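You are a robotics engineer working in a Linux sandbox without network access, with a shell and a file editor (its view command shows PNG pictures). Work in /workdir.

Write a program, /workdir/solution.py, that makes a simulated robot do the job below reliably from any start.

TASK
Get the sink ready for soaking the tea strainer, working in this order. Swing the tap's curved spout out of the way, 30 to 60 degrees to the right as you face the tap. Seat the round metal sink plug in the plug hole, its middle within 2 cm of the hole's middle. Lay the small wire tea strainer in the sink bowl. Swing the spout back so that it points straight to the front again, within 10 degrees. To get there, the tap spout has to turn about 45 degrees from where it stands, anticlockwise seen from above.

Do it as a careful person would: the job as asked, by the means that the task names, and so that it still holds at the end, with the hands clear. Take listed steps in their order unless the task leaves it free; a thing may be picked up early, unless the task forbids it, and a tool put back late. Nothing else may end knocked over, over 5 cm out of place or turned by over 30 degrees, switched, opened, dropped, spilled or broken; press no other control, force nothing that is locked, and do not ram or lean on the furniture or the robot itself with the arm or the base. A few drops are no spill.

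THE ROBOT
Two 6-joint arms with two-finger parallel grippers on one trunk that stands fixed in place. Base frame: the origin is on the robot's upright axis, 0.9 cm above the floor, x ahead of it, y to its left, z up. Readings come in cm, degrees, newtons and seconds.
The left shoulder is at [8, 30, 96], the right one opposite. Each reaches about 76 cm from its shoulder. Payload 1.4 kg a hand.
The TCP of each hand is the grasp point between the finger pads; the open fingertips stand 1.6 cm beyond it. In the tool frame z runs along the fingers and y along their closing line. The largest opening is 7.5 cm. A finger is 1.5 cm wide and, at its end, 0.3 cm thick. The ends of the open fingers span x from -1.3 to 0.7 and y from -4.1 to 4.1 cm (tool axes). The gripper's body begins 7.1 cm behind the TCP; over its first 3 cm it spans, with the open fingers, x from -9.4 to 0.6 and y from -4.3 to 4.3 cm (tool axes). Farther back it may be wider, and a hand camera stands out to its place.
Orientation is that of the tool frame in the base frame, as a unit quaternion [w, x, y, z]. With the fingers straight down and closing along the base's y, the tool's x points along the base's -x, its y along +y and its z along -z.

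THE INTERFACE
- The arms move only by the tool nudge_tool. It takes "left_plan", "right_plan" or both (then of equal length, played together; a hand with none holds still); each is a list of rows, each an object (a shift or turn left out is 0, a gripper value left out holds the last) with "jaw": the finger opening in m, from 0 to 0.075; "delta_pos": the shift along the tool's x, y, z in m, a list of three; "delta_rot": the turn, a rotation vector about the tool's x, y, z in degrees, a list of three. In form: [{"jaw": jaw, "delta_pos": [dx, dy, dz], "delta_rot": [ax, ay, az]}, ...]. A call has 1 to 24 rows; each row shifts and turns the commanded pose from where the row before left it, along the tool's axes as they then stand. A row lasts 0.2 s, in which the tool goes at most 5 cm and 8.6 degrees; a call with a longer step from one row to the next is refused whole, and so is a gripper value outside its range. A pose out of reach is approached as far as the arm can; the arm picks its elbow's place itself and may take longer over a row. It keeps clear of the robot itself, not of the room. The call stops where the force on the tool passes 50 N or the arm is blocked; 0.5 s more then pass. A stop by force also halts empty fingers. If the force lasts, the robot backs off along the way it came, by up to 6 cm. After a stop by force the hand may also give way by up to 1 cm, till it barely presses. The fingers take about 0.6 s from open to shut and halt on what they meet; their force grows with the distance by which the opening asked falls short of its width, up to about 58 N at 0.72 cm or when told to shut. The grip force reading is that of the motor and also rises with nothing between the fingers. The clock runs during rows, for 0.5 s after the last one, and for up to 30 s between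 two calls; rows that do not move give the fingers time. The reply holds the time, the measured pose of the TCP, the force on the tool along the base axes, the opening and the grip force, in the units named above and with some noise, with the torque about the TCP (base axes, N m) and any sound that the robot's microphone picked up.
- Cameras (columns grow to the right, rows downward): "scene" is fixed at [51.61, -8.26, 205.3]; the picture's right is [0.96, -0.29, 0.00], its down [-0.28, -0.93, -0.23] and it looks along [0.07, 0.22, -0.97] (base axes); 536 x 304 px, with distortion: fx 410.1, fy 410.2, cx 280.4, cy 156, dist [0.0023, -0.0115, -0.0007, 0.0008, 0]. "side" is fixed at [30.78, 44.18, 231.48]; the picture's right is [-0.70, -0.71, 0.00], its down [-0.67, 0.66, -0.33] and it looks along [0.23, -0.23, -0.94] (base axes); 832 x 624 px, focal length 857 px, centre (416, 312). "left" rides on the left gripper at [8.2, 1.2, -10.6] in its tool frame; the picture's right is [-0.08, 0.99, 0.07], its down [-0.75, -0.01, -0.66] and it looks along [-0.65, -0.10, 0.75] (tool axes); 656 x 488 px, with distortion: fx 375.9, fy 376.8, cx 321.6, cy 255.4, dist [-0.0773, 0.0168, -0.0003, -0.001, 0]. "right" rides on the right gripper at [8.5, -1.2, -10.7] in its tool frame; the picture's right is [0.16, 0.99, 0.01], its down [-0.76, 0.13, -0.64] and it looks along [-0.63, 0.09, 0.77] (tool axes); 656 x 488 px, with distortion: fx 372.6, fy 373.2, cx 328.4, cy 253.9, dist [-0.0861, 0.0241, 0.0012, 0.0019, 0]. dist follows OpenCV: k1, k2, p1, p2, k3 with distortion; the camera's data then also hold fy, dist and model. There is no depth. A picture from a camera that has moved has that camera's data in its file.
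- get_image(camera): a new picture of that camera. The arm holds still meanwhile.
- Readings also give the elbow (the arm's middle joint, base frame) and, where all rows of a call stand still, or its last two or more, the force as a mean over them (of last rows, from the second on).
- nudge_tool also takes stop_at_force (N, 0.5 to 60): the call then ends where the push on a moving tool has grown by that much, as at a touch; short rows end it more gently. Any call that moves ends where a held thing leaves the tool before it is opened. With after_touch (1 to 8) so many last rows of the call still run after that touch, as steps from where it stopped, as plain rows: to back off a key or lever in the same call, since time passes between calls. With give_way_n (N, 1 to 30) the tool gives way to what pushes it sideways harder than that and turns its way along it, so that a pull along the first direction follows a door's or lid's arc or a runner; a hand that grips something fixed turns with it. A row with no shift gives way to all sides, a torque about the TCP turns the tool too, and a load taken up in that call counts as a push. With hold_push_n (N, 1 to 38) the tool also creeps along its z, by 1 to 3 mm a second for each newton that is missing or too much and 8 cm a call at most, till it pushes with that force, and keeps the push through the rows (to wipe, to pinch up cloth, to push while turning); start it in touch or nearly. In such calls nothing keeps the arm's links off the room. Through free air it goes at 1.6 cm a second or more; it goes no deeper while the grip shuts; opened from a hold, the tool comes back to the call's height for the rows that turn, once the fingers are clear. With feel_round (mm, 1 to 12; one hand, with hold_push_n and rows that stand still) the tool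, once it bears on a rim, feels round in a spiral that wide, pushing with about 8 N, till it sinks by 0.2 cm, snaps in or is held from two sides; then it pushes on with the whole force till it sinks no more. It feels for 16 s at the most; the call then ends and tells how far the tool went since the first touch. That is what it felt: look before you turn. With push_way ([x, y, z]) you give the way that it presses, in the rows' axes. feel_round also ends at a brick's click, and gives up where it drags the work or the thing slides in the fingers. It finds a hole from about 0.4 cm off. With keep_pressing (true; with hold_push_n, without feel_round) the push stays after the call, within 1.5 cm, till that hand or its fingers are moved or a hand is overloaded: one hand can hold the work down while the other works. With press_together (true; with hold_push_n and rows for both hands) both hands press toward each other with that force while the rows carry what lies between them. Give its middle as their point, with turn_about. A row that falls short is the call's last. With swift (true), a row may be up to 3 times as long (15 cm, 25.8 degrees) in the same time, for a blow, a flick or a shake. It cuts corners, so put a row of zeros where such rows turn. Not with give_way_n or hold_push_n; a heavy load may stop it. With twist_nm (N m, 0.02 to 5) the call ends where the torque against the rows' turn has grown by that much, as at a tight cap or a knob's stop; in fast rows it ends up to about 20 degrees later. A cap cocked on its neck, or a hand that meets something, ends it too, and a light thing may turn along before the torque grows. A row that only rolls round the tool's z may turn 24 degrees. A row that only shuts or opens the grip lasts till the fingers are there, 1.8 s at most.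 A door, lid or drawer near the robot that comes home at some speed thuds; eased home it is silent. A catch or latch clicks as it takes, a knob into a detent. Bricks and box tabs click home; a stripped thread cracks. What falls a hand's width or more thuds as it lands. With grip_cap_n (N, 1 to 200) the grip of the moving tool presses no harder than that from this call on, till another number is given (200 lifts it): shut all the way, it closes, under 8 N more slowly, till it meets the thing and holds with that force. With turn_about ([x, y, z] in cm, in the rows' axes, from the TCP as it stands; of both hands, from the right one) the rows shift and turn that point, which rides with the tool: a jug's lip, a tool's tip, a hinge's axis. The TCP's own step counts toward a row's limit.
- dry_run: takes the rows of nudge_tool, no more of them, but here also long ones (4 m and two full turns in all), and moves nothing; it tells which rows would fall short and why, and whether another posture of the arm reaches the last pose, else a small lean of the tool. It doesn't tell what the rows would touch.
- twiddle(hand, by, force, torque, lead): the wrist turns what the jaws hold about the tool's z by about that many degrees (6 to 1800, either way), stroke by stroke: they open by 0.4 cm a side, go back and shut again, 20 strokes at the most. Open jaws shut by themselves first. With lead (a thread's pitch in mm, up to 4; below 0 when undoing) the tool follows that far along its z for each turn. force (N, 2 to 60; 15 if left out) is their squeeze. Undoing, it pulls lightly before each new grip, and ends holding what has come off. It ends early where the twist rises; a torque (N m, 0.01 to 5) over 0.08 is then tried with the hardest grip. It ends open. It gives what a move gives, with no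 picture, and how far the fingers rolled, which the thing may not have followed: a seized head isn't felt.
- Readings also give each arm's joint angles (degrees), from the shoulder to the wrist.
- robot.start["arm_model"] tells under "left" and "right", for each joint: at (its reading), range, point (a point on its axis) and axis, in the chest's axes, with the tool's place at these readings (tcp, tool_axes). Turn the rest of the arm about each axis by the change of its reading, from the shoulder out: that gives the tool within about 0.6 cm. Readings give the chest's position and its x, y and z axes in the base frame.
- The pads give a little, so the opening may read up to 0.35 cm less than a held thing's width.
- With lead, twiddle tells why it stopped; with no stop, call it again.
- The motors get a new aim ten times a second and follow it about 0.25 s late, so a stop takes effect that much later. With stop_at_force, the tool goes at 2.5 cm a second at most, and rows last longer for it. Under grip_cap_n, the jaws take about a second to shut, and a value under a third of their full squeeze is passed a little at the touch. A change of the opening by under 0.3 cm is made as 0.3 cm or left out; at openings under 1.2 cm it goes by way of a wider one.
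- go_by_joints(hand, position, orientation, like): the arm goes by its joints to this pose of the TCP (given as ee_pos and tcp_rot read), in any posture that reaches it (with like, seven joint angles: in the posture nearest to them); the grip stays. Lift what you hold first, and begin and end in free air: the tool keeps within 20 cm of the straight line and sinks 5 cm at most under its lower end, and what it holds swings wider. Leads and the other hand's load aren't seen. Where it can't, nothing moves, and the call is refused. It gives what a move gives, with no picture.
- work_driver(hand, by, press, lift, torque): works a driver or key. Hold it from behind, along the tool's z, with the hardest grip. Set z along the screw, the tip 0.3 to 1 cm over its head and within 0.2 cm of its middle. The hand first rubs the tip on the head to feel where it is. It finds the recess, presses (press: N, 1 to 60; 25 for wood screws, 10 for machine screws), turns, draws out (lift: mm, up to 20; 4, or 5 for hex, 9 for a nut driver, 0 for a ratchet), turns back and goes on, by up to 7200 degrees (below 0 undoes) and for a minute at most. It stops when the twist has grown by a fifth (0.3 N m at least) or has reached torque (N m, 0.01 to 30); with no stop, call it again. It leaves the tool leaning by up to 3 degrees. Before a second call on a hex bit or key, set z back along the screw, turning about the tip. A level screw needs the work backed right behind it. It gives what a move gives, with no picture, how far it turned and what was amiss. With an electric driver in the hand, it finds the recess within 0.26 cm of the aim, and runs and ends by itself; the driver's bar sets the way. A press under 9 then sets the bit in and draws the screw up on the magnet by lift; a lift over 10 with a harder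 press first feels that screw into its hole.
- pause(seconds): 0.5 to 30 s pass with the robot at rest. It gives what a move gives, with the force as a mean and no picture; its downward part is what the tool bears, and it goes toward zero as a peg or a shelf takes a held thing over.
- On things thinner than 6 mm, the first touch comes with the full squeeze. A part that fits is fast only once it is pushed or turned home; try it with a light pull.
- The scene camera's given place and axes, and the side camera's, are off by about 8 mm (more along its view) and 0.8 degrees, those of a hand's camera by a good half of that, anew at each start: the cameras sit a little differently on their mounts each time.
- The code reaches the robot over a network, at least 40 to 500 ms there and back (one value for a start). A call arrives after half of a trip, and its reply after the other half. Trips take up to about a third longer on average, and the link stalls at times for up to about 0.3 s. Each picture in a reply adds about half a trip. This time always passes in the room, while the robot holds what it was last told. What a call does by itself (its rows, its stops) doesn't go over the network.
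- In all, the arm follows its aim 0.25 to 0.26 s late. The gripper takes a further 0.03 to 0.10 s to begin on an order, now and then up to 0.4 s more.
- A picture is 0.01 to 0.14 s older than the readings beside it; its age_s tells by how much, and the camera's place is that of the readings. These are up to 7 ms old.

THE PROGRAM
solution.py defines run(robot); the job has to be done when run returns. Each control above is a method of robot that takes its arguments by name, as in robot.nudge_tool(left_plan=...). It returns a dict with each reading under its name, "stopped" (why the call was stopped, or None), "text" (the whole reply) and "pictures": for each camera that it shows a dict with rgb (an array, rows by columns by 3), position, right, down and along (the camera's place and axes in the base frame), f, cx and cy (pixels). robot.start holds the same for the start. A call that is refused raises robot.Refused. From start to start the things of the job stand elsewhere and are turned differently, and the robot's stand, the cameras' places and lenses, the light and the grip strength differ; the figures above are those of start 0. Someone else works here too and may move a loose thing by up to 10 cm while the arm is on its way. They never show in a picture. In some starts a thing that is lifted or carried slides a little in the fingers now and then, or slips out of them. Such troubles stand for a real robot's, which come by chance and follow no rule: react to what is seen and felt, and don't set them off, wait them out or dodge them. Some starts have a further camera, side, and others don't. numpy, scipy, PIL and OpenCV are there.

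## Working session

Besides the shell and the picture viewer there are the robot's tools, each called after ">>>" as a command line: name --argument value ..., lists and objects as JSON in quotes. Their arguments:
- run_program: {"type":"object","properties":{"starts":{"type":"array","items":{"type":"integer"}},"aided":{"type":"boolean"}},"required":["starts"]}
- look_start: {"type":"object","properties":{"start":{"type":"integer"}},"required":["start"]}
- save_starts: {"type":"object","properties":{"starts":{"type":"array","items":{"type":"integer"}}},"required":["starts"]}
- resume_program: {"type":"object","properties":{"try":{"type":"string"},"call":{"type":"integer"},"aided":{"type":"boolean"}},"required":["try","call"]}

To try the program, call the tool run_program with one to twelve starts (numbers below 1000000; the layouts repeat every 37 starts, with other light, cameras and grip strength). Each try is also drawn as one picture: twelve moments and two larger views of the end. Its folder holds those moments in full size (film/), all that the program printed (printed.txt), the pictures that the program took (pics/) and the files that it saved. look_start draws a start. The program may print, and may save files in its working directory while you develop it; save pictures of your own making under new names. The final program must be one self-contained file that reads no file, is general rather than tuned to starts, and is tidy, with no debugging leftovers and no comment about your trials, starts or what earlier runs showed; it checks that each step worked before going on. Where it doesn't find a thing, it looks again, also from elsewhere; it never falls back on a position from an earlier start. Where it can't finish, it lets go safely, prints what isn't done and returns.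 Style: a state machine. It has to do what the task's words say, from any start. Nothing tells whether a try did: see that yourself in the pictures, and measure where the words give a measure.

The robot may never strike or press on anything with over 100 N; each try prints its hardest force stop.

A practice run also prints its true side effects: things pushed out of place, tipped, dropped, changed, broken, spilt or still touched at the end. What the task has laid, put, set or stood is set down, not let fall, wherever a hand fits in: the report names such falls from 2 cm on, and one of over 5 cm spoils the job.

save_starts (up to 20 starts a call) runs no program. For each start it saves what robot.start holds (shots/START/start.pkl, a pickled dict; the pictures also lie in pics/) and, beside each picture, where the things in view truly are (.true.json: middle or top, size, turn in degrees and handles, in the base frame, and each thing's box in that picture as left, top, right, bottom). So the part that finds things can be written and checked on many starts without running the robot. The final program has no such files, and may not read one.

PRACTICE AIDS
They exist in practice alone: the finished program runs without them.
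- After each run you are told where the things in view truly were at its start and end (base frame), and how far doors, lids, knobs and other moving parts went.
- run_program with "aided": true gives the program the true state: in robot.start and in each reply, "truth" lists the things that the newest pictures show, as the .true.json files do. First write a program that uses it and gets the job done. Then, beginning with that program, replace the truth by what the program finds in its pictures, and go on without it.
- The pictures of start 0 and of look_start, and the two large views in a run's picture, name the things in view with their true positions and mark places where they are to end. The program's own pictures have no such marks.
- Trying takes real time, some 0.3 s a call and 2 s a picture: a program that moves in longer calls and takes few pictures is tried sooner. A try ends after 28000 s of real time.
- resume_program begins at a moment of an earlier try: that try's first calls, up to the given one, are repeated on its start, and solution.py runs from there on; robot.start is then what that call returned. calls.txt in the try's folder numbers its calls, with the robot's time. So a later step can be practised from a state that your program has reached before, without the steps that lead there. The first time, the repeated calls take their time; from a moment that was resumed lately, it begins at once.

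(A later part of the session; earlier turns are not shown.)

```bash
cd /workdir && cat src/f_things.py
```

```text
# ---------------------------------------------------------------- finding the spout, the plug and the strainer

def find_spout(edges):
    """The spout's angle and its score: the streaks of the chrome run along the tube and end at its sides."""
    weights = {0.2: 0.15, 0.6: 0.15, SPOUT_RADIUS: 0.7, 1.7: -0.2, 2.1: -0.2}
    eye, angles, scores = edges.view.frame[:3, 3], np.radians(np.arange(-1, 75, 0.5)), []
    for angle in angles:
        line = spout_line(angle)[16:]
        scores.append(sum(weight * edges.match(strokes(*tube_sides(line, radius, eye)), np.eye(4), 1)[0]
                          for radius, weight in weights.items()))
    return angles[np.argmax(scores)], max(scores)


def plug_outline():
    """The plug's edge, stem and knob as seen from its own +x."""
    near, far = (-1.45, 1.45), (np.pi - 1.45, np.pi + 1.45)
    return strokes(circle(PLUG_RADIUS, 0.33, 64), circle(0.5, 1.0, 8, span=near),
                   circle(0.92, 2.0, 16, span=near), circle(0.83, 2.47, 16, span=far))


def find_plug(edges, near=(0, 0), within=30):
    """The plug's frame, in the middle of its underside on the bowl's floor, and its score."""
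    eye, outline = edges.view.frame[:3, 3], plug_outline()
    drain = strokes(*[circle(radius, height, 48, HOLE) for radius, height in DRAIN_RINGS])
    drain_seen = ndimage.median_filter(edges.response(*edges.trace(drain, np.eye(4)), 1), 9).clip(0, 0.5)
    knob = np.r_[circle(0.4, 1.2, 6), circle(0.8, 2.2, 10)]
    disc = np.r_[circle(1.5, 0.7, 10, span=(-2, 2)), circle(2.2, 0.6, 14, span=(-2.2, 2.2))]

    def facing(points):
        return pose(turn(Z, np.arctan2(eye[1] - points[..., 1], eye[0] - points[..., 0])), points)

    def clues(frames, soft=0):
        """The chrome knob sparkles, the disc is smooth, and no ring of the drain may show through it."""
        covered = np.linalg.norm(frames[:, None, :2, 3] - drain[:, :2], axis=2) < PLUG_RADIUS - 0.2
        return (0.7 * (edges.speckle_at(knob, frames) - 0.5) - np.maximum(edges.speckle_at(disc, frames) - 0.43, 0)
                - covered @ drain_seen / 80)

    spots = grid(np.arange(-15, 15.1, 0.25), np.arange(-19.5, 19.6, 0.25), [0])
    spots = spots[in_sight(spots, eye) & (np.linalg.norm(spots[:, :2] - near[:2], axis=1) < within)]
    fits = [(None, 0.0)]
    if len(spots):
        frames = facing(spots)
        for spot in spots[best_apart(spots, edges.match(outline[::2], frames, 1.5) + clues(frames), 1.0, 6)]:
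            shift, score = edges.search(outline, lambda by: facing(spot + by @ (X, Y)), (0.6, 0.6), softs=(2.5, 1.5, 1),
                                        bonus=clues, width=3)
            fits.append((pose(pos=spot + shift @ (X, Y)), score))
    return max(fits, key=lambda fit: fit[1])


def strainer_wire():
    """The handle's wire. The strainer's frame has its origin in the middle of the rim's top, the handle along -x."""
    side = np.r_[np.linspace((-3.6, 0.92, -0.1), (-5.3, 0.58, -0.1), 5)[:-1],
                 np.linspace((-5.3, 0.58, -0.1), (-13.4, 0.78, -0.2), 22)]
    return np.r_[side, circle(0.78, -0.2, 8, (-13.4, 0, 0), (0.5 * np.pi, 1.5 * np.pi)), side[::-1] * (1, -1, 1)]


def openness(edges, frames):
    """1 where the strainer's rim shows as a wide ring, 0 where it is seen edge on and any line would fit it."""
    sight = unit(edges.view.frame[:3, 3] - frames[..., :3, 3])
    return np.clip((np.abs((sight * frames[..., :3, 2]).sum(-1)) - 0.15) / 0.25, 0, 1)


def strainer_score(edges, rim, handle, frames, soft=0):
    parts = np.array([edges.match(rim, frames, soft), edges.match(handle, frames, soft)])
    return 0.75 * parts.min(0) + 0.25 * parts.max(0)


def find_strainer(edges, level, lying):
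    """The strainer's frame on the counter or on the bowl's floor, and its score."""
    spots = grid(np.arange(-30, 26, 0.35), np.arange(-64, 20, 0.35), [level])
    spots = spots[(level_under(spots) == level) & (room_distance(spots + 3.5 * Z) > 2.5)]
    cups = spots + lying[:3, 3]
    spots = spots[in_sight(cups, edges.view.frame[:3, 3]) & (sample(edges.open, edges.view.project(cups)) > 0.5)]
    if not len(spots):
        return None, 0.0
    rim, handle, scores, guesses = strokes(circle(3.37, 0, 32)), strokes(strainer_wire())[::2], [], []
    for yaw in np.arange(10) * np.pi / 5:
        frames = level_pose(*spots.T, yaw) @ lying
        scores.append(edges.match(rim, frames, 1.5) * openness(edges, frames))
    for spot in spots[best_apart(spots, np.max(scores, 0), 0.8, 30)]:
        trials = grid((-0.25, 0, 0.25), (-0.25, 0, 0.25), [0], np.radians(np.arange(0, 360, 2.5))) + (*spot, 0)
        frames = level_pose(*trials.T) @ lying
        fitting = room_distance(frames[:, :3] @ (*STRAINER_FEET[0], 1)) > -1.5
        scores = strainer_score(edges, rim, handle, frames, 1.5) * openness(edges, frames) * fitting
        guesses += [(*trials[k], scores[k]) for k in best_apart(trials, scores, (9, 9, 9, 0.3), 3)]
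    guesses = np.array(guesses)
    chosen = guesses[best_apart(guesses[:, :4], guesses[:, 4], (1.5, 1.5, 1.5, 0.15), 6), :4]
    fits = [fit_strainer(edges, level_pose(*guess) @ lying, (0.4, 0.4, 0.25, 0.04, 0.02, 0.06)) for guess in chosen]
    return max([(frame, score * openness(edges, frame)) for frame, score in fits], key=lambda fit: fit[1])


def fit_strainer(edges, rough, spread, width=5):
    """Refines a rough frame of the strainer. Its wire shows at least two pixels wide."""
    eye = carry(inverse(rough), edges.view.frame[:3, 3])
    thickness = np.hypot(0.08, 0.8 * np.linalg.norm(eye + 8 * X) / edges.view.focal[0])
    rim = strokes(circle(3.55, 0, 60), circle(3.16, 0, 52))
    handle = strokes(*tube_sides(strainer_wire(), thickness, eye))
    values, _ = edges.search(np.r_[rim, handle], lambda six: rough @ small_pose(six), spread,
                             softs=(2.5, 1.5, 1, 0.7), width=width)
    frame = rough @ small_pose(values)
    return frame, strainer_score(edges, rim, handle, frame)[0]


COUNTER_CELLS = grid(np.arange(-30, 12, 1.5), np.arange(-72, -28, 1.5), [COUNTER + 2.4])


def green_cells(edges):
    """For each cell of the counter: 1 where it shows green like the sponge and the brush, -1 where not, 0 unseen."""
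    pixels = edges.view.project(COUNTER_CELLS)
    seen = sample(edges.open, pixels) > 0.99
    if seen.sum() < 200:
        return np.zeros(len(seen))
    green = sample(np.log(blur(np.float32(edges.view.rgb), 1.5) + 10), pixels) @ (-1, 1, 0)
    return seen * np.where(green - np.median(green[seen]) > 0.25, 1, -1)


def find_bottle(edges):
    """Where the washing-up liquid stands on the counter, and its score."""
    eye = edges.view.frame[:3, 3]
    heights = np.arange(0.5, 18, 0.4)
    side = np.c_[0 * heights, np.interp(heights, (12, 14, 17, 18), (3.2, 2.7, 1.55, 1.45)), heights]
    outline = strokes(side, side * (1, -1, 1), *[circle(3.2, up, 12, span=(-1.1, 1.1)) for up in (0.1, 4.3, 10.2)])
    spots = grid(np.arange(-5, 28, 0.4), np.arange(-66, -30, 0.4), [COUNTER])
    scores = edges.match(outline[::2], level_pose(*spots.T, bearing(eye - spots)), 1.5)
    return spots[scores.argmax()], scores.max()
```

```bash
cd /workdir && cat src/g_plan.py
```

```text
# ---------------------------------------------------------------- choosing grips and places

WAY_IN = (1.0, 2.3)
HOVER = (2.5, 4.5)


@dataclass
class Grips:
    """Ways to take a thing: the tool's poses, the thing's frame in the shut hand, its width there, and the costs."""

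    tools: np.ndarray
    held: np.ndarray
    widths: np.ndarray
    costs: np.ndarray


class Thing:
    """A loose thing of the job: where it was last seen, and what went wrong with it so far."""

    name, spheres, worth_a_look = "", None, 0.0
    drag_jaw, drag_push, seat_push = 0.0, 0.0, 0.0

    def __init__(self, world):
        self.world, self.frame, self.set_by_hand = world, None, False
        self.missed_at, self.failed_tools = None, []

    def put(self, frame):
        self.frame = frame
        self.world.loose[self.name] = placed_spheres(frame, self.spheres)

    def plan_place(self, arm, held, places):
        """The cost and the tool pose of the best of the places for the thing when it is held so."""
        tools = places[0] @ inverse(held)
        costs = places[1] + arm.strain(tools, self.ignored)
        best = np.argsort(costs)[:100]
        costs = costs[best] + 0.5 * arm.strain(backed(tools[best], *WAY_IN), self.ignored)
        return costs.min(), tools[best[costs.argmin()]]

    def plan_grip(self, arm, places):
        """The cost and the index of the best grip from which the thing can also be put down."""
        grips = self.grips()
        tips = (grips.tools @ grid([0], (-2.4, 2.4), (-1, 1.2), [1]).T)[:, :3].transpose(0, 2, 1)
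        crowding = np.maximum(1.5 - self.world.loose_distance(tips, self.ignored).min(1), 0)
        costs = (grips.costs + 2 * crowding ** 2 + self.distrust(grips.tools) + arm.strain(grips.tools, self.ignored)
                 + 0.5 * arm.strain(backed(grips.tools, HOVER[0], WAY_IN[1]), self.ignored))
        best = (np.inf, None)
        for k in best_apart(grips.held[:, :3].reshape(-1, 12), -costs, np.tile((0.15, 0.15, 0.15, 2.5), 3), 40):
            if costs[k] < best[0]:
                cost = costs[k] + self.plan_place(arm, grips.held[k], places)[0]
                best = (cost, k) if cost < best[0] else best
        return best

    def plan_drag(self, arm):
        """The cost and the tool poses of the best way to draw the thing within reach with the fingertips."""
        way, costs = self.drags(unit((arm.foot - self.frame[:3, 3]) * (1, 1, 0)))
        costs += self.distrust(way[0])
        for tools in (backed(way[0], HOVER[0], WAY_IN[1]), way[0], way[-1]):
            costs += arm.strain(tools, self.ignored, self.drag_jaw, slack=0.3)
        return costs.min(), [tools[costs.argmin()] for tools in way]

    def distrust(self, tools):
        return sum(4 * np.exp(-(((tools - failed) * (3, 3, 3, 0.3)) ** 2).sum((1, 2))) for failed in self.failed_tools)

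    @property
    def ignored(self):
        return self.name, "left", "right"


class Plug(Thing):
    name, spheres, worth_a_look = "plug", PLUG_SPHERES, 0.46
    drag_jaw, drag_push, seat_push = 3.4, 0.0, 8.0

    def off_hole(self):
        return np.linalg.norm(self.frame[:2, 3] - HOLE[:2])

    def scan(self, edges, about):
        """The likeliest frames in a picture, with their scores, on the surface round a point."""
        return [find_plug(edges), find_plug(edges, about, 2)]

    def refit(self, edges):
        frame, score = find_plug(edges, self.frame[:3, 3], 2)
        return frame if score > 0.4 else None

    def drags(self, toward):
        """Pinches of the knob, rolled to keep the camera off the floor, that shove it sideways and then pull."""
        options = grid(np.arange(-30, 31, 3), np.arange(50, 69), np.arange(-60, 61, 5), (0.7, 0.95, 1.15, 1.35))
        (yaw, pitch, roll), short = np.radians(options[:, :3].T), options[:, 3:]
        rots = attitude(bearing(-toward) + yaw, pitch) @ turn(Z, roll)
        first = backed(pose(rots, self.frame[:3, 3] + PLUG_KNOB), short, 0)
        sideways = unit(rots[:, :, 1] * (1, 1, 0) * (rots[:, :, 1] @ toward)[:, None])
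        way = [first, shifted(first, 2 * sideways + 0.4 * Z), shifted(first, (HOLE - self.frame[:3, 3]) / 2)]
        return way, 30 * rots[:, 2, 1] ** 2 + 8 * short[:, 0] ** 2

    def grips(self):
        yaw, pitch, lean = np.radians(grid(np.arange(-180, 180, 6), np.arange(-12, 61, 4), np.arange(-30, 31, 10))).T
        tools = backed(pose(attitude(yaw, pitch, lean), self.frame[:3, 3] + PLUG_KNOB), 0.5, 0)
        held = inverse(tools) @ pose(turn(Z, yaw), self.frame[:3, 3])
        costs = 2 * (np.arccos(np.cos(pitch) * np.cos(lean)) - 0.2) ** 2 + 50 * tools[:, 2, 1] ** 2
        return Grips(tools, held, np.full(len(tools), 2.0), costs)

    def places(self, other):
        """Frames in which the plug may be set on the hole, and their costs."""
        yaw, tilt = np.radians(grid(np.arange(-180, 180, 6), (-4, 0, 4))).T
        return pose(turn(Z, yaw) @ turn(Y, tilt), HOLE + np.outer(np.abs(tilt), 2 * Z)), 1000 * tilt ** 2


class Strainer(Thing):
    name, spheres, worth_a_look = "strainer", STRAINER_SPHERES, 0.37
    drag_jaw, drag_push, seat_push = 0.0, 4.0, 3.0

    def in_bowl(self):
        return self.frame is not None and self.frame[2, 3] < COUNTER / 2

    def lying(self):
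        return UPRIGHT if self.frame[2, 2] > 0 else OVERTURNED

    def scan(self, edges, about):
        return [find_strainer(edges, level_under(about), lying) for lying in (UPRIGHT, OVERTURNED)]

    def refit(self, edges):
        frame, score = fit_strainer(edges, self.frame, (0.5, 0.5, 0.3, 0.02, 0.01, 0.02))
        return frame if score > 0.24 else None

    def drags(self, toward):
        """Pulls with the shut fingertips down in the cup."""
        yaw, pitch, roll = np.radians(grid(np.arange(-20, 21, 5), np.arange(30, 71, 2), np.arange(-80, 81, 10))).T
        rots = attitude(bearing(-toward) + yaw, pitch) @ turn(Z, roll)
        first = pose(rots, self.frame[:3, 3] + 0.5 * toward - 1.8 * Z - rots @ (0.3, 0, 1.5))
        return [first, shifted(first, 7 * toward)], 4 * pitch ** 2 + roll ** 2

    def grips(self):
        parts = [self.handle_grips()] + ([self.rim_grips()] if self.lying() is UPRIGHT else [])
        return Grips(*map(np.concatenate, zip(*parts)))

    def handle_grips(self):
        """Grips across the handle. In a skew one the closing fingers turn the strainer square to themselves."""
        options = grid((-6, -8), (0, 180), np.arange(-20, 21, 10), np.arange(-10, 56, 5))
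        along, (way, skew, pitch) = options[:, 0], np.radians(options[:, 1:].T)
        points = carry(self.frame, np.outer(along, X))
        points[:, 2] = np.maximum(points[:, 2], level_under(points) + 1.6 * np.cos(pitch) + 0.5 * np.sin(pitch) - 0.2)
        square = bearing(self.frame[:3, 0]) + way
        held = inverse(pose(attitude(square, pitch), points)) @ self.frame
        costs = 2 * (pitch - 0.2) ** 2 + 8 * skew ** 2 + 0.1 * way - 0.1 * along
        return pose(attitude(square + skew, pitch), points), held, np.full(len(way), 1.75), costs

    def rim_grips(self):
        """Pinches of the cup's rim, away from the handle."""
        around, side, pitch = np.radians(grid(np.arange(-120, 121, 10), (-90, 90), np.arange(0, 56, 5))).T
        points = carry(self.frame, 3.2 * turn(Z, around) @ X) - np.outer(0.5 * np.sin(pitch), Z)
        tools = pose(attitude(bearing(self.frame[:3, 0]) + around + side, pitch), points)
        return tools, inverse(tools) @ self.frame, np.full(len(side), 0.5), 2 * (pitch - 0.2) ** 2 + 3 + np.cos(around)

    def places(self, other):
        return [np.concatenate(part) for part in zip(self.bowl_places(), self.relay_places(other))]

    def footprints(self, frames):
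        return self.spheres[:, :3] @ frames[:, :3, :3].transpose(0, 2, 1) + frames[:, None, :3, 3]

    def bowl_places(self):
        """Frames in which it may be laid on the bowl's floor, clear of the walls and the plug, and their costs."""
        x, y, yaw = grid(np.arange(-12, 13, 2), np.arange(-16, 17, 2), np.radians(np.arange(-180, 180, 10))).T
        frames = level_pose(x, y, 0, yaw) @ self.lying()
        points = self.footprints(frames)
        free = np.minimum(-box_distance(points, (0, 0), (17, 21.5), 4), box_distance(points, HOLE[:2], (4, 4), 4))
        free = (free - self.spheres[:, 3]).min(1)
        frames, costs = frames[free > 1.2], 0.5 * np.maximum(3.5 - free[free > 1.2], 0) ** 2
        frames = (frames[:, None] @ pose(turn(Y, np.radians([-10, -5, 0, 8, 16])))).reshape(-1, 4, 4)
        frames[:, 2, 3] = -(frames[:, 2, :3] @ STRAINER_FEET.T).min(1)
        return frames, (costs[:, None] + (5, 1, 0, 1, 5)).ravel()

    def relay_places(self, other):
        """Frames on the counter from which the other arm can take it on, and their costs."""
        x, y, yaw = grid(np.arange(-26, 8, 3), np.arange(-44, -8, 3), np.radians(np.arange(-180, 180, 15))).T
        frames = level_pose(x, y, COUNTER, yaw) @ self.lying()
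        points = self.footprints(frames)
        on_top = np.minimum(box_distance(points, (0, 0), (19, 23.5), 5), points[..., 0] - FRONT - 2).min(1) > 1.5
        frames = frames[on_top & (self.world.loose_distance(points, self.ignored).min(1) > 3.5)]
        handles, heading = frames[:, :3, 3] - 6 * frames[:, :3, 0], bearing(frames[:, :3, 0])
        costs = np.min([other.strain(pose(attitude(heading + way, pitch), handles), self.ignored) + 0.3 * way + pitch
                        for way in (0, np.pi) for pitch in (0.35, 0.55, 0.75)], 0)
        usable = (costs < 6) & (not self.in_bowl())
        return frames[usable], costs[usable] + 8


def plan_swing(arm, first, last):
    """The cost and the tool poses of the best way to lead the spout by its mouth from one angle to another."""
    options = grid(np.radians(np.arange(-80, 81, 5)), np.radians(np.arange(50, 126, 5)), (1, 0.5, 0), (0.7, -0.3))
    yaw, pitch, follow, depth = options.T
    ignored = ("spout", "left", "right")

    def tools(angle):
        mouth = spout_line(angle)[-1] + 2.7 * Z
        return backed(pose(attitude(yaw + follow * angle, pitch), mouth), -depth[:, None], 0)

    costs = (pitch - np.pi / 2) ** 2 + 1.5 * (1 - follow) + 3 * (0.7 - depth)
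    for angle in (first, last):
        costs += (0.8 * (yaw - (1 - follow) * angle) ** 2 + arm.strain(tools(angle), ignored)
                  + arm.strain(backed(tools(angle), 7, 0), ignored))
    return costs.min(), [tools(angle)[costs.argmin()] for angle in np.linspace(first, last, 10)]
```

```bash
cd /workdir && cat src/h_job.py
```

```text
# ---------------------------------------------------------------- the job

class State(Enum):
    FIND_SINK = auto()
    SWING_AWAY = auto()
    FIND_PLUG = auto()
    DRAG_PLUG = auto()
    TAKE_PLUG = auto()
    SEAT_PLUG = auto()
    FIND_STRAINER = auto()
    DRAG_STRAINER = auto()
    TAKE_STRAINER = auto()
    LAY_STRAINER = auto()
    CHECK_PLUG = auto()
    SWING_BACK = auto()
    DONE = auto()
    GIVE_UP = auto()


STEPS = ("swinging the spout away", "seating the plug", "laying the strainer in the bowl", "swinging the spout back")
AFTER_SETBACK = {State.DRAG_PLUG: State.FIND_PLUG, State.TAKE_PLUG: State.FIND_PLUG,
                 State.DRAG_STRAINER: State.FIND_STRAINER, State.TAKE_STRAINER: State.FIND_STRAINER}
MOST_VISITS = 10
SINK_MARKS = np.r_[rounded_box((0, 0), (18, 22), 5, COUNTER, 10), grid((-2, 14), (-15, 0, 15), [0])]
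TAP_MARKS = np.r_[grid([18], (-20, 0, 20), [COUNTER]), grid([10], (-25, 25), [COUNTER])]
FLOOR_SPOTS = grid((-14, -7, 0, 7, 14), (-18, -9, 0, 9, 18), [0])
COUNTER_SPOTS = np.r_[grid((-19, -5, 9), (-27, -38, -50), [COUNTER + 2]), circle(7, COUNTER + 2, 12, (-3, -38, 0))]


class Job:
    def __init__(self, robot):
        self.robot, self.world = robot, World()
        self.arms = [Arm(robot, side, self.world) for side in ("left", "right")]
        self.plug, self.strainer = Plug(self.world), Strainer(self.world)
        self.arm, self.oriented = None, set()
        self.held = None
        self.green, self.bottle_score = np.zeros(len(COUNTER_CELLS)), 0.45
        self.visits, self.steps_done = Counter(), 0

    def run(self):
        state = State.FIND_SINK
        while state not in (State.DONE, State.GIVE_UP):
            self.visits[state] += 1
            if self.visits[state] > MOST_VISITS:
                state = State.GIVE_UP
            else:
                state = self.attempt(getattr(self, state.name.lower())) or AFTER_SETBACK.get(state, state)
        if self.arm:
            self.attempt(self.let_go)
            self.attempt(self.arm.park)
        print("Done." if state is State.DONE else "Not done: " + "; ".join(STEPS[self.steps_done:]) + ".")

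    def attempt(self, action):
        try:
            return action()
        except (Setback, self.robot.Refused) as setback:
            print(f"Setback in {action.__name__}: {setback}")
            return None

    # ------------------------------------------------------------ states

    def find_sink(self):
        views = [self.fixed_view(camera) for camera in ("scene", "side") if camera in self.robot.start["pictures"]]
        if self.visits[State.FIND_SINK] > 2:
            views += [arm.look_out() for arm in self.arms]
        fits = []
        for view in views:
            sink, score = find_sink(view)
            if score > 0.66:
                fits.append(sink)
                view.frame = inverse(sink) @ view.frame
                self.note_green(Edges(view), 1.0)
        if not fits:
            raise Setback("the sink is not to be seen")
        self.world.sink = between(fits[0], fits[-1], [0.5])[0]
        self.world.loose["trunk"] = placed_spheres(inverse(self.world.sink), grid([0], [0], (90, 105, 120), [14]))
        self.world.loose["bottle"] = grid((15, 22), np.arange(-60, -39, 5), COUNTER + np.arange(3, 20, 5), [4])
        return State.SWING_AWAY

    def swing_away(self):
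        if not 35 <= self.measure_spout() <= 55:
            self.swing((45, 41, 38))
            return State.SWING_AWAY
        self.steps_done = 1
        return State.FIND_PLUG

    def find_plug(self):
        seated = self.plug_within(1.0 + 0.07 * self.visits[State.SEAT_PLUG])
        if not seated or (not self.plug.set_by_hand and self.visits[State.TAKE_PLUG] < 5):
            return State.TAKE_PLUG
        self.steps_done = 2
        return State.FIND_STRAINER

    def drag_plug(self):
        self.drag(self.plug)
        return State.FIND_PLUG

    def take_plug(self):
        return State.SEAT_PLUG if self.take(self.plug) else State.DRAG_PLUG

    def seat_plug(self):
        self.plug.set_by_hand = self.set_down(self.plug)
        return State.FIND_PLUG

    def find_strainer(self):
        areas = (COUNTER_SPOTS, FLOOR_SPOTS)
        self.locate(self.strainer, *(reversed(areas) if self.strainer.in_bowl() else areas))
        if not self.strainer.in_bowl() or (not self.strainer.set_by_hand and self.visits[State.TAKE_STRAINER] < 5):
            return State.TAKE_STRAINER
        self.steps_done = 3
        return State.CHECK_PLUG

    def drag_strainer(self):
        self.drag(self.strainer)
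        return State.FIND_STRAINER

    def take_strainer(self):
        return State.LAY_STRAINER if self.take(self.strainer) else State.DRAG_STRAINER

    def lay_strainer(self):
        self.strainer.set_by_hand = self.set_down(self.strainer)
        return State.FIND_STRAINER

    def check_plug(self):
        if self.plug_within(1.7):
            return State.SWING_BACK
        self.steps_done = 1
        return State.TAKE_PLUG

    def swing_back(self):
        if abs(self.measure_spout()) <= 6:
            return State.DONE
        self.swing((1,))
        return State.SWING_BACK

    # ------------------------------------------------------------ the arms

    def other(self, arm):
        return self.arms[arm is self.arms[0]]

    def nearest(self, point):
        return min(self.arms, key=lambda arm: np.linalg.norm((arm.foot - point)[:2]) - 8 * (arm is self.arm))

    def use(self, arm):
        """Frees the hands, gets the other arm out of the way, and has this one learn where it stands."""
        self.let_go()
        other = self.other(arm)
        if arm is not self.arm:
            arm.note_place()
            if other is self.arm or box_distance(other.tool[:3, 3], (0, -15), (-FRONT, 45)) < 0:
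                other.park()
            other.note_place()
            self.arm = arm
        if arm.side not in self.oriented:
            if arm.inspect(SINK_MARKS, 45, -Z)[1] < 0.7:
                arm.shun_viewpoint()
                raise Setback(f"the {arm.side} hand does not see the sink")
            self.oriented.add(arm.side)
        if other.side not in self.oriented:
            other.learn_sink_from(arm)
        return arm

    def let_go(self):
        """Lowers what the hand may hold onto the surface beneath, and takes the fingers off it."""
        arm = self.arm
        if arm and arm.way_out:
            if arm.holds():
                load = placed_spheres(arm.tool, arm.load)
                arm.settle(shifted(arm.tool, -(load[:, 2] - load[:, 3] - level_under(load)).min() * Z), 0.5)
            arm.release()

    # ------------------------------------------------------------ looking

    def fixed_view(self, camera):
        return View(self.robot.get_image(camera=camera)["pictures"][camera])

    def note_green(self, edges, weight):
        self.green += weight * green_cells(edges)
        self.world.loose["sponge and brush"] = np.insert(COUNTER_CELLS[self.green > 0] - 0.7 * Z, 3, 1.8, axis=1)

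    def measure_spout(self):
        line = spout_line(self.world.spout)
        arm = self.use(self.nearest(line[-1]))
        way = 3 * turn(Z, 0.5 * self.world.spout) @ X - 1.5 * Z
        angle, score = find_spout(arm.inspect(np.r_[line[12::3], TAP_MARKS], 34, way)[0])
        if score < 0.13:
            arm.shun_viewpoint()
            raise Setback("the spout is not to be seen")
        self.world.spout = angle
        return np.degrees(angle)

    def look_down(self, points, distance, steepness):
        """Takes a picture of some points from above, and notes what stands about on the counter."""
        edges, _ = self.use(self.nearest(points.mean(0))).inspect(points, distance, -steepness * Z)
        if level_under(points.mean(0)) and edges.view.frame[2, 3] > COUNTER + 15:
            self.note_green(edges, 0.4)
            bottle, score = find_bottle(edges)
            if score > self.bottle_score:
                self.bottle_score = score
                self.world.loose["bottle"] = grid([bottle[0]], [bottle[1]], COUNTER + np.arange(2, 19, 2), [3.8])
        return edges

    def sweep(self, thing, spots):
        """Looks over an area from one viewpoint after another, and yields frames at which the thing may be."""
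        unseen = spots
        for _ in range(3):
            edges = self.look_down(unseen, 33, 6)
            self.arm.shun_viewpoint()
            eye = edges.view.frame[:3, 3]
            seen = ((sample(edges.open, edges.view.project(unseen)) > 0.5) & in_sight(unseen, eye)
                    & (unit(eye - unseen)[:, 2] > 0.6))
            unseen = spots if seen.all() else unseen[~seen]
            frame, score = max(thing.scan(edges, spots.mean(0)), key=lambda fit: fit[1])
            if score > thing.worth_a_look:
                yield frame

    def locate(self, thing, *areas):
        """Looks closely where the thing was last, then at each guess from a search of the areas, till it shows."""
        known = [] if thing.frame is None else [thing.frame]
        for guess in chain(known, *[self.sweep(thing, spots) for spots in areas]):
            points = carry(guess, thing.spheres[:, :3])
            edges = self.look_down(np.r_[points, circle(6, 0, 6, points.mean(0))], 25, 3)
            fits = [(frame, score + 0.1 * (score > 0 and gap(frame, guess)[0] < 2.5))
                    for frame, score in thing.scan(edges, guess[:3, 3])]
            frame, score = max(fits, key=lambda fit: fit[1])
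            if score > 0.5:
                thing.put(frame)
                return
            self.arm.shun_viewpoint()
        raise Setback(f"the {thing.name} is not to be seen")

    def plug_within(self, limit):
        """Whether the plug lies that near the hole's middle. A near miss is measured again against the whole sink."""
        self.locate(self.plug, FLOOR_SPOTS)
        if limit < self.plug.off_hole() < 3:
            frame = self.plug.refit(self.look_down(SINK_MARKS, 40, 3))
            if frame is not None:
                self.plug.put(frame)
        return self.plug.off_hole() <= limit

    # ------------------------------------------------------------ handling

    def swing(self, targets):
        """Leads the spout by its mouth to the first of the angles (degrees) that an arm reaches well."""
        start = self.world.spout
        plans = [(plan_swing(arm, start, np.radians(target))[0] + 0.3 * abs(target - targets[0]), arm, target)
                 for target in targets for arm in self.arms]
        _, arm, target = min(plans, key=lambda plan: plan[0] - 0.5 * (plan[1] is self.arm))
        cost, tools = plan_swing(self.use(arm), start, np.radians(target))
        if cost == np.inf:
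            raise Setback(f"the {arm.side} arm does not reach the spout")
        arm.jaw = WIDE
        arm.travel(arm.postures(backed(tools[0], 7, 0))[0])
        arm.grasp(tools[0], (3.7, 0), 20)
        if not 1.2 < arm.opening < 3.5:
            raise Setback("the fingers missed the spout")
        try:
            arm.glide(*tools[1:], pace=1.0)
            arm.settle(tools[-1], 0.9)
        finally:
            self.world.spout = bearing(TAP - arm.tool[:3, 3])
        arm.release()

    def hover(self, thing, tool):
        """Stops short of a tool pose and looks once more where the thing lies."""
        self.arm.travel(self.arm.postures(backed(tool, *HOVER))[0])
        frame = thing.refit(self.arm.look()[0])
        if frame is not None:
            thing.put(frame)
        elif thing.missed_at is None or gap(thing.missed_at, thing.frame)[0] > 1.5:
            thing.missed_at = thing.frame
            raise Setback(f"the {thing.name} does not show where it was")

    def drag(self, thing):
        """Draws a thing that lies too far off for a proper grip nearer with the fingertips."""
        arm = self.use(min(self.arms, key=lambda each: thing.plan_drag(each)[0]))
        arm.jaw = thing.drag_jaw
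        cost, way = thing.plan_drag(arm)
        if cost < np.inf:
            self.hover(thing, way[0])
            cost, way = thing.plan_drag(arm)
        if cost == np.inf:
            raise Setback(f"no arm reaches the {thing.name}")
        thing.failed_tools.append(way[0])
        arm.travel(arm.postures(backed(way[0], *HOVER))[0])
        arm.grasp(way[0], WAY_IN, 15)
        shifts = [(tool - way[0])[:3, 3] for tool in way[1:]]
        arm.glide(*shifted(arm.tool, shifts), pace=0.7, push=thing.drag_push)
        thing.put(shifted(thing.frame, shifts[-1]))
        arm.release()

    def take(self, thing):
        """Grips a thing with the arm that does it best; tells whether any arm reaches it."""
        plans = [(*thing.plan_grip(arm, thing.places(self.other(arm))), arm) for arm in self.arms]
        cost, choice, arm = min(plans, key=lambda plan: plan[0] - (plan[2] is self.arm))
        if cost == np.inf:
            return False
        grips = thing.grips()
        self.use(arm).jaw = grips.widths[choice] + 2.5 - 1.5 * abs(grips.tools[choice, 2, 1])
        self.hover(thing, grips.tools[choice])
        grips = thing.grips()
        thing.failed_tools.append(grips.tools[choice])
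        arm.grasp(grips.tools[choice], WAY_IN, 30)
        if arm.opening < 0.1 or abs(arm.opening - grips.widths[choice]) > 0.9:
            raise Setback(f"the fingers missed the {thing.name}")
        thing.failed_tools.pop()
        del self.world.loose[thing.name]
        self.held = grips.held[choice]
        arm.load = placed_spheres(self.held, thing.spheres)
        return True

    def set_down(self, thing):
        """Carries the held thing to its place, presses it lightly down and lets go; tells whether it was still held."""
        arm = self.arm
        if not arm.holds():
            frame = arm.tool @ self.held
            thing.put(shifted(frame, (level_under(frame[:3, 3]) + 1 - frame[2, 3]) * Z))
            arm.release()
            return False
        cost, place = thing.plan_place(arm, self.held, thing.places(self.other(arm)))
        if cost == np.inf:
            self.let_go()
            return False
        arm.glide(shifted(arm.tool, 2.5 * Z), pace=1.0)
        arm.travel(arm.postures(shifted(place, 2.5 * Z))[0], pace=2.0, margin=2.0)
        arm.look()
        arm.settle(shifted(place, 1.2 * Z), 0.3)
        arm.settle(place, 0.45, pace=0.5)
        arm.glide(arm.tool, push=thing.seat_push)
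        kept = arm.holds()
        thing.put(arm.tool @ self.held)
        arm.release()
        return kept


def run(robot):
    Job(robot).run()
```

```bash
cd /workdir && cat src/d_arm.py
```

```text
# ---------------------------------------------------------------- moving

WIDE = 7.5


class Setback(Exception):
    """A step did not work out and may be tried again."""


class World:
    """What is known of the room: the sink's frame, the spout's angle and spheres round loose things."""

    def __init__(self):
        self.sink = None
        self.spout = 0.0
        self.loose = {}

    def loose_distance(self, points, ignore=()):
        return np.min([np.full(points.shape[:-1], np.inf)]
                      + [spheres_distance(points, spheres) for name, spheres in self.loose.items()
                         if name not in ignore and len(spheres)], 0)

    def distance(self, points, ignore=()):
        distance = np.minimum(room_distance(points), self.loose_distance(points, ignore))
        return distance if "spout" in ignore else np.minimum(distance, spout_distance(points, self.spout))


def leg(first, last):
    return np.linspace(first, last, int(np.abs(last - first).max() / 0.02) + 2)


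def shortest_way(nodes, free):
    """Free postures from the first node to the second by way of the others, or None."""
    cost = np.linalg.norm((nodes[:, None] - nodes) * [5, 4, 3, 2, 2, 1], axis=2) + 0.3
    for _ in range(3000):
        total, toward_goal = csgraph.dijkstra(cost, indices=1, return_predecessors=True)
        if not np.isfinite(total[0]):
            break
        way, node = [nodes[:1]], 0
        while node != 1:
            step = toward_goal[node]
            way.append(leg(nodes[node], nodes[step])[1:])
            if not (free(way[-1][::6]).all() and free(way[-1]).all()):
                cost[node, step] = cost[step, node] = np.inf
                break
            node = step
        else:
            return np.concatenate(way)
    return None


class Arm:
    """One arm with its camera. Poses are in the sink frame unless they are called measured or commanded.

    The readings differ from the truth by errors in the sink's pose (6), the joints (6) and the hand (6),
    which a Kalman filter learns from the sink's outline in each picture.
    """

    DOUBT = np.r_[1.8, 1.8, 1.5, np.radians([0.3, 0.3, 1.2, 0.4, 0.5, 0.3, 1.8, 1.5, 2.5]),
                  0.35, 0.35, 0.35, np.radians([0.35, 0.35, 0.35])]
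    FRICTION = np.radians([0.15, 0.7, 0.4, 0.2, 0.2, 0.1])
    STIFFNESS = np.array([8000, 8000, 8000, 2000, 1000, 1000])
    TUCKED = np.radians([0, -22, 108, 84, 90, 0])

    def __init__(self, robot, side, world):
        self.robot, self.side, self.world = robot, side, world
        self.kin = Kinematics(robot.start["arm_model"][side], np.array(robot.start["chest position"]))
        self.read(robot.start)
        self.commanded, self.looked_from = self.measured, self.joints
        self.jaw, self.way_out = WIDE, None
        self.lens = View(robot.start["pictures"][side])
        self.mount = inverse(self.measured) @ self.lens.frame
        self.camera = fit_camera(robot.start["pictures"][side], self.mount, self.opening)
        self.body = arm_spheres(self.kin)
        self.load = np.zeros((0, 4))
        self.errors, self.doubt = np.zeros(18), np.diag(self.DOUBT ** 2)
        self.poor_eyes = []
        self.random = np.random.default_rng(0)

    def read(self, reply):
        w, x, y, z = reply[self.side + "_tcp_rot"]
        self.measured = pose(Rotation.from_quat([x, y, z, w]).as_matrix(), reply[self.side + "_ee_pos"])
        self.joints = np.radians(reply[self.side + "_joint angles"])[Kinematics.USED]
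        self.opening = reply[self.side + "_width"]
        self.force = np.array(reply[self.side + "_ft_force"])
        self.reply = reply

    def to_sink(self, errors=None):
        errors = self.errors if errors is None else errors
        return inverse(self.world.sink @ small_pose(errors[..., :6]))

    def tool_at(self, joints, errors=None):
        errors = self.errors if errors is None else errors
        return self.to_sink(errors) @ self.kin.forward(joints + errors[..., 6:12]) @ small_pose(errors[..., 12:])

    @property
    def tool(self):
        return (self.tool_at(self.joints) @ inverse(self.kin.forward(self.joints)))[0] @ self.measured

    @property
    def foot(self):
        return carry(self.to_sink(), self.kin.foot)

    def solve(self, tools):
        """The joint readings at which the tool truly has these poses, and their room (below 0: out of reach)."""
        joints, reached = self.kin.solve(inverse(self.to_sink()) @ tools @ inverse(small_pose(self.errors[12:])))
        joints = joints - self.errors[6:12]
        return joints, np.where(reached, self.kin.room(joints), -1.0)

    def postures(self, tools):
        """Joint readings for tool poses; where one can't be had, the fingers are pitched farther out until it can."""
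        tools = np.reshape(tools, (-1, 4, 4))
        across = np.cross(tools[-1, :3, 3] - self.foot, Z)
        joints, room = self.solve(tools)
        for angle in np.radians(np.arange(1.5, 31, 1.5)):
            short = room < 0.015
            if not short.any():
                return joints
            pitched = pose(turn(across, angle) @ tools[short, :3, :3], tools[short, :3, 3])
            joints[short], room[short] = self.solve(pitched)
        raise Setback(f"the {self.side} arm does not reach")

    def look(self):
        """Takes a picture and learns from it where the hand is; gives its edges and the sink's score."""
        view = View(self.robot.get_image(camera=self.side)["pictures"][self.side])
        self.measured = view.frame @ inverse(self.mount)
        kept = np.r_[np.ones(12), np.full(6, np.exp(-np.linalg.norm(self.joints - self.looked_from) / 1.5))]
        self.looked_from, self.errors = self.joints, kept * self.errors
        self.doubt = np.outer(kept, kept) * self.doubt + np.diag((1 - kept ** 2) * self.DOUBT ** 2)
        nudged = inverse(self.tool_at(self.joints)) @ self.tool_at(self.joints, self.errors + 1e-4 * np.eye(18))
        effect = np.c_[nudged[:, :3, 3], rotvec(nudged[:, :3, :3])].T / 1e-4
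        scatter, tool = np.linalg.cholesky(effect @ self.doubt @ effect.T), self.tool

        def place(values):
            return tool @ inverse(tool @ small_pose(values @ scatter.T))

        view.frame = tool @ self.camera
        edges = Edges(view, hand_mask(view, self.camera, self.opening))
        values, score, firmness = fit_sink(edges, place, np.ones(6))
        if score > 0.3:
            gain = self.doubt @ effect.T @ inverse(scatter).T
            share = firmness @ inverse(firmness + np.eye(6))
            self.errors = self.errors + gain @ share @ values
            self.doubt = self.doubt - gain @ share @ gain.T
            view.frame = self.tool @ self.camera
        return edges, score

    def learn_sink_from(self, other):
        self.errors[:6], self.doubt[:6, :6] = other.errors[:6], 2 * other.doubt[:6, :6]

    def look_out(self):
        """Draws the hand up and in, and gives a coarse view from there of what lies ahead, in the base frame."""
        lookout = self.kin.forward(np.radians([0, -35, 105, 70, 90, 0]))[0]
        raised = pose(self.measured[:3, :3], (*self.measured[:2, 3], max(self.measured[2, 3], 100)))
        self.play([raised, *between(raised, lookout, np.linspace(0.1, 1, 10))])
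        picture = self.robot.get_image(camera=self.side)["pictures"][self.side]
        smaller = {name: picture[name] / 2 for name in ("f", "fy", "cx", "cy") if name in picture}
        return View({**picture, **smaller, "rgb": cv2.pyrDown(np.uint8(picture["rgb"]))})

    def holds(self):
        return len(self.load) > 0 and self.opening > 0.1

    def note_place(self):
        points, radii = self.spheres(self.joints)
        self.world.loose[self.side] = np.c_[points[0], radii + 2]

    def spheres(self, joints, opening=None):
        """Spheres round the arm in each posture. Given an opening, the parts that are meant to touch are left out."""
        fingers = np.r_[finger_spheres(self.jaw), self.load] if opening is None else finger_spheres(opening, tips=False)
        hand = placed_spheres(self.kin.tool, np.r_[camera_spheres(self.camera), fingers])
        rows = np.r_[self.body, np.c_[np.full(len(hand), 5), hand]]
        links = (self.to_sink() @ self.kin.links(joints + self.errors[6:12]))[:, :, :3]
        points = np.empty((len(links), len(rows), 3))
        for link in range(1, 6):
            on = rows[:, 0] == link
            points[:, on] = (links[:, link] @ np.c_[rows[on, 1:4], np.ones(on.sum())].T).transpose(0, 2, 1)
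        return points, rows[:, 4]

    def clearance(self, joints, ignore=(), opening=None):
        points, radii = self.spheres(joints, opening)
        return (self.world.distance(points, (self.side, *ignore)) - radii).min(1)

    def strain(self, tools, ignore, opening=4.5, slack=0.0):
        """What poses cost for lying near the room or the joints' limits; infinite where they can't be had."""
        joints, room = self.solve(tools)
        cost, fine = np.full(len(room), np.inf), room > 0.04
        if fine.any():
            clearance = self.clearance(joints[fine], ignore, opening) + slack
            cost[fine] = np.interp(clearance, (0.2, 0.6, 1.0, 1.7, 2.7), (13, 6, 3, 1, 0), left=np.inf)
        return cost + 100 * np.maximum(0.2 - room, 0) ** 2 + 12 * np.maximum(0.75 - joints[:, 2], 0) ** 2

    def route(self, goal, margin):
        """Postures that lead from here to the goal through free air; a load stays over the counter or the bowl."""
        ends = np.array([self.joints, goal])
        end_tools = self.kin.forward(ends)
        end_room = self.clearance(ends)
        brink = min(FRONT + 10, self.tool_at(ends)[:, 0, 3].min() - 2) if len(self.load) else -np.inf

        def free(joints):
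            away = np.linalg.norm(self.kin.forward(joints)[:, None, :3, 3] - end_tools[:, :3, 3], axis=2)
            needed = np.minimum(margin, (end_room - 0.3 + 0.15 * away).min(1))
            return (self.clearance(joints) >= needed) & (self.tool_at(joints)[:, 0, 3] > brink)

        near = np.repeat(end_tools, 600, 0)
        widths = self.random.uniform(0.2, 1, (len(near), 1))
        swings = Rotation.from_rotvec(widths * self.random.normal(0, 0.45, (len(near), 3))).as_matrix()
        shifts = widths * self.random.uniform((-16, -12, 0), (10, 12, 34), (len(near), 3))
        vias, reached = self.kin.solve(pose(swings @ near[:, :3, :3], near[:, :3, 3] + shifts))
        vias = self.random.permutation(vias[reached & (self.kin.room(vias) > 0.06)])
        way = shortest_way(np.r_[ends, vias[free(vias)][:140]], free)
        if way is None:
            raise Setback(f"no free way for the {self.side} arm")
        for _ in range(25):
            first, last = np.sort(self.random.choice(len(way), 2, replace=False))
            shortcut = leg(way[first], way[last])
            if free(shortcut).all():
                way = np.r_[way[:first], shortcut, way[last + 1:]]
        return way

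    def play(self, aims, rest=1, **options):
        """Runs the tool through commanded poses, with the fingers at jaw."""
        rows, last = [], self.commanded
        for aim in list(aims) + [aims[-1]] * rest:
            far, angle = gap(last, aim)
            count = max(1, int(np.ceil(max(far / 4.5, angle / 8))))
            for step in between(last, aim, np.arange(1, count + 1) / count):
                delta = inverse(last) @ step
                rows.append(({"delta_pos": (delta[:3, 3] / 100).tolist(), "jaw": self.jaw / 100,
                              "delta_rot": np.degrees(rotvec(delta[:3, :3])).tolist()}, step))
                last = step
        for first in range(0, len(rows), 24):
            plan, steps = zip(*rows[first:first + 24])
            reply = self.robot.nudge_tool(**{self.side + "_plan": list(plan)}, **options)
            self.read(reply)
            self.commanded = steps[-1]
            if reply["stopped"] or "commanded pose is now" in reply["text"]:
                self.commanded = self.measured
                raise Setback(f"the {self.side} arm was stopped: {reply['stopped']}")

    def set_jaw(self, opening, **options):
        self.jaw = opening
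        self.play([self.commanded], rest=3, **options)

    def glide(self, *goals, pace=1.5, push=0):
        """Moves straight through poses, aiming ahead by as much as the soft joints trail their command.

        With push (N), the joints are wound up to press straight down that hard meanwhile.
        """
        way = [self.tool]
        for goal in goals:
            far, angle = gap(way[-1], goal)
            count = max(1, int(np.ceil(max(far / pace, angle / (3 * pace)))))
            way += list(between(way[-1], goal, np.arange(1, count + 1) / count))
        here = self.kin.solve(self.measured)[0]
        joints, aims = np.r_[here, self.postures(way[1:])], []
        lag = np.clip(self.kin.solve(self.commanded)[0] - here, -0.045, 0.045)[0]
        for posture, step in zip(joints, np.diff(joints, axis=0, prepend=here)):
            lag += np.clip(step / 0.012, -1, 1) * np.maximum(self.FRICTION - np.sign(step) * lag, 0)
            aims.append(posture + lag)
        if push:
            pushes = push * np.r_[0.25, 0.5, 0.75, 1, np.ones(len(aims)), 0.7, 0.35, 0]
            aims = np.array([aims[0]] * 4 + aims + [aims[-1]] * 3)
            aims -= pushes[:, None] * self.kin.levers(aims) / self.STIFFNESS
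        self.play(self.kin.forward(np.clip(aims, *self.kin.limits.T)))

    def settle(self, goal, within=0.25, pace=1.0):
        for _ in range(4):
            self.glide(goal, pace=pace)
            if gap(self.tool, goal)[0] < within or "leant on" in self.reply["text"]:
                break

    def travel(self, joints, pace=3.5, margin=2.5):
        """Goes to a posture through free air, the slower the nearer it comes to anything."""
        postures = self.route(joints, margin)
        way, paces = self.kin.forward(postures), np.clip(0.5 * self.clearance(postures), 1.3, pace)
        aims, last = [], self.commanded
        for step, following, most in zip(way[1:-1], way[2:], paces[2:]):
            far, angle = gap(last, following)
            if far > most or angle > 2.2 * most:
                aims.append(step)
                last = step
        self.play(aims + [way[-1]])

    def park(self):
        """Draws the hand in to the shoulder, high up and to the side where there is room."""
        outward = -np.sign(self.kin.foot[1]) * np.radians([35, 20, 50, 5, -10, -25])
        postures = self.TUCKED + np.outer(outward, np.eye(6)[0])
        self.travel(postures[np.minimum(self.clearance(postures), 9).argmax()])

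    def grasp(self, tool, way_in, force):
        """Comes in to a pose from an offset (back, up) and shuts the fingers there."""
        self.way_out = (self.jaw, way_in)
        self.settle(backed(tool, *way_in), 0.35)
        self.settle(tool, 0.3)
        self.set_jaw(0, grip_cap_n=force)

    def release(self):
        """Opens the fingers, but not so far that they wedge in anything, and leaves the way they came."""
        (jaw, (back, up)), self.way_out, self.load = self.way_out, None, self.load[:0]
        shut = self.opening
        self.set_jaw(jaw)
        if self.opening < jaw - 0.4:
            self.set_jaw((shut + self.opening) / 2)
        self.glide(backed(self.tool, 1.9 * back, 1.9 * up))

    def viewpoint(self, points, distance, way):
        """A posture in which the hand camera shows the points from about that far, looking about that way."""
        middle = points.mean(0)
        ahead = carry(self.world.sink, middle) - self.kin.foot
        yaw = self.kin.at[0] + (bearing(ahead) - self.kin.heading) * self.kin.axes[0, 2]
        centre = np.array([yaw, 0.3, 1.35, 0.8, np.pi / 2, 0])
        joints = centre + self.random.uniform(-1, 1, (40000, 6)) * (0.7, 0.9, 0.75, 0.65, 0.8, 1.6)
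        cameras = self.tool_at(joints) @ self.camera
        sight = middle - cameras[:, :3, 3]
        local = (points - cameras[:, None, :3, 3]) @ cameras[:, :3, :3]
        covered = np.pad(hand_mask(self.lens, self.camera, self.jaw)[1:-1, 1:-1], 1, constant_values=True)
        freedom = np.float32(np.minimum(ndimage.distance_transform_edt(~covered) / 30, 1))
        shown = sample(freedom, self.lens.project(local, np.eye(4)))
        scores = (unit(sight) @ way - 2 * np.abs(np.log(np.linalg.norm(sight, axis=1) / distance))
                  - 0.15 * np.abs(joints - self.joints).sum(1) - 0.15 * np.abs(joints - centre)[:, 4:].sum(1))
        for eye in self.poor_eyes:
            scores -= 0.3 * np.maximum(8 - np.linalg.norm(cameras[:, :3, 3] - eye, axis=1), 0)
        best = np.argsort(-scores - 6 * shown.mean(1))[:2500]
        best = best[self.clearance(joints[best]) > 3.5]
        if not len(best):
            raise Setback(f"no viewpoint for the {self.side} hand")
        scores = [scores[k] + 6 * (shown[k] * in_sight(points, cameras[k, :3, 3])).mean() for k in best]
        return joints[best[np.argmax(scores)]]

    def inspect(self, points, distance, way):
        self.jaw = WIDE
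        self.travel(self.viewpoint(points, distance, way))
        return self.look()

    def shun_viewpoint(self):
        self.poor_eyes.append((self.tool @ self.camera)[:3, 3])
```

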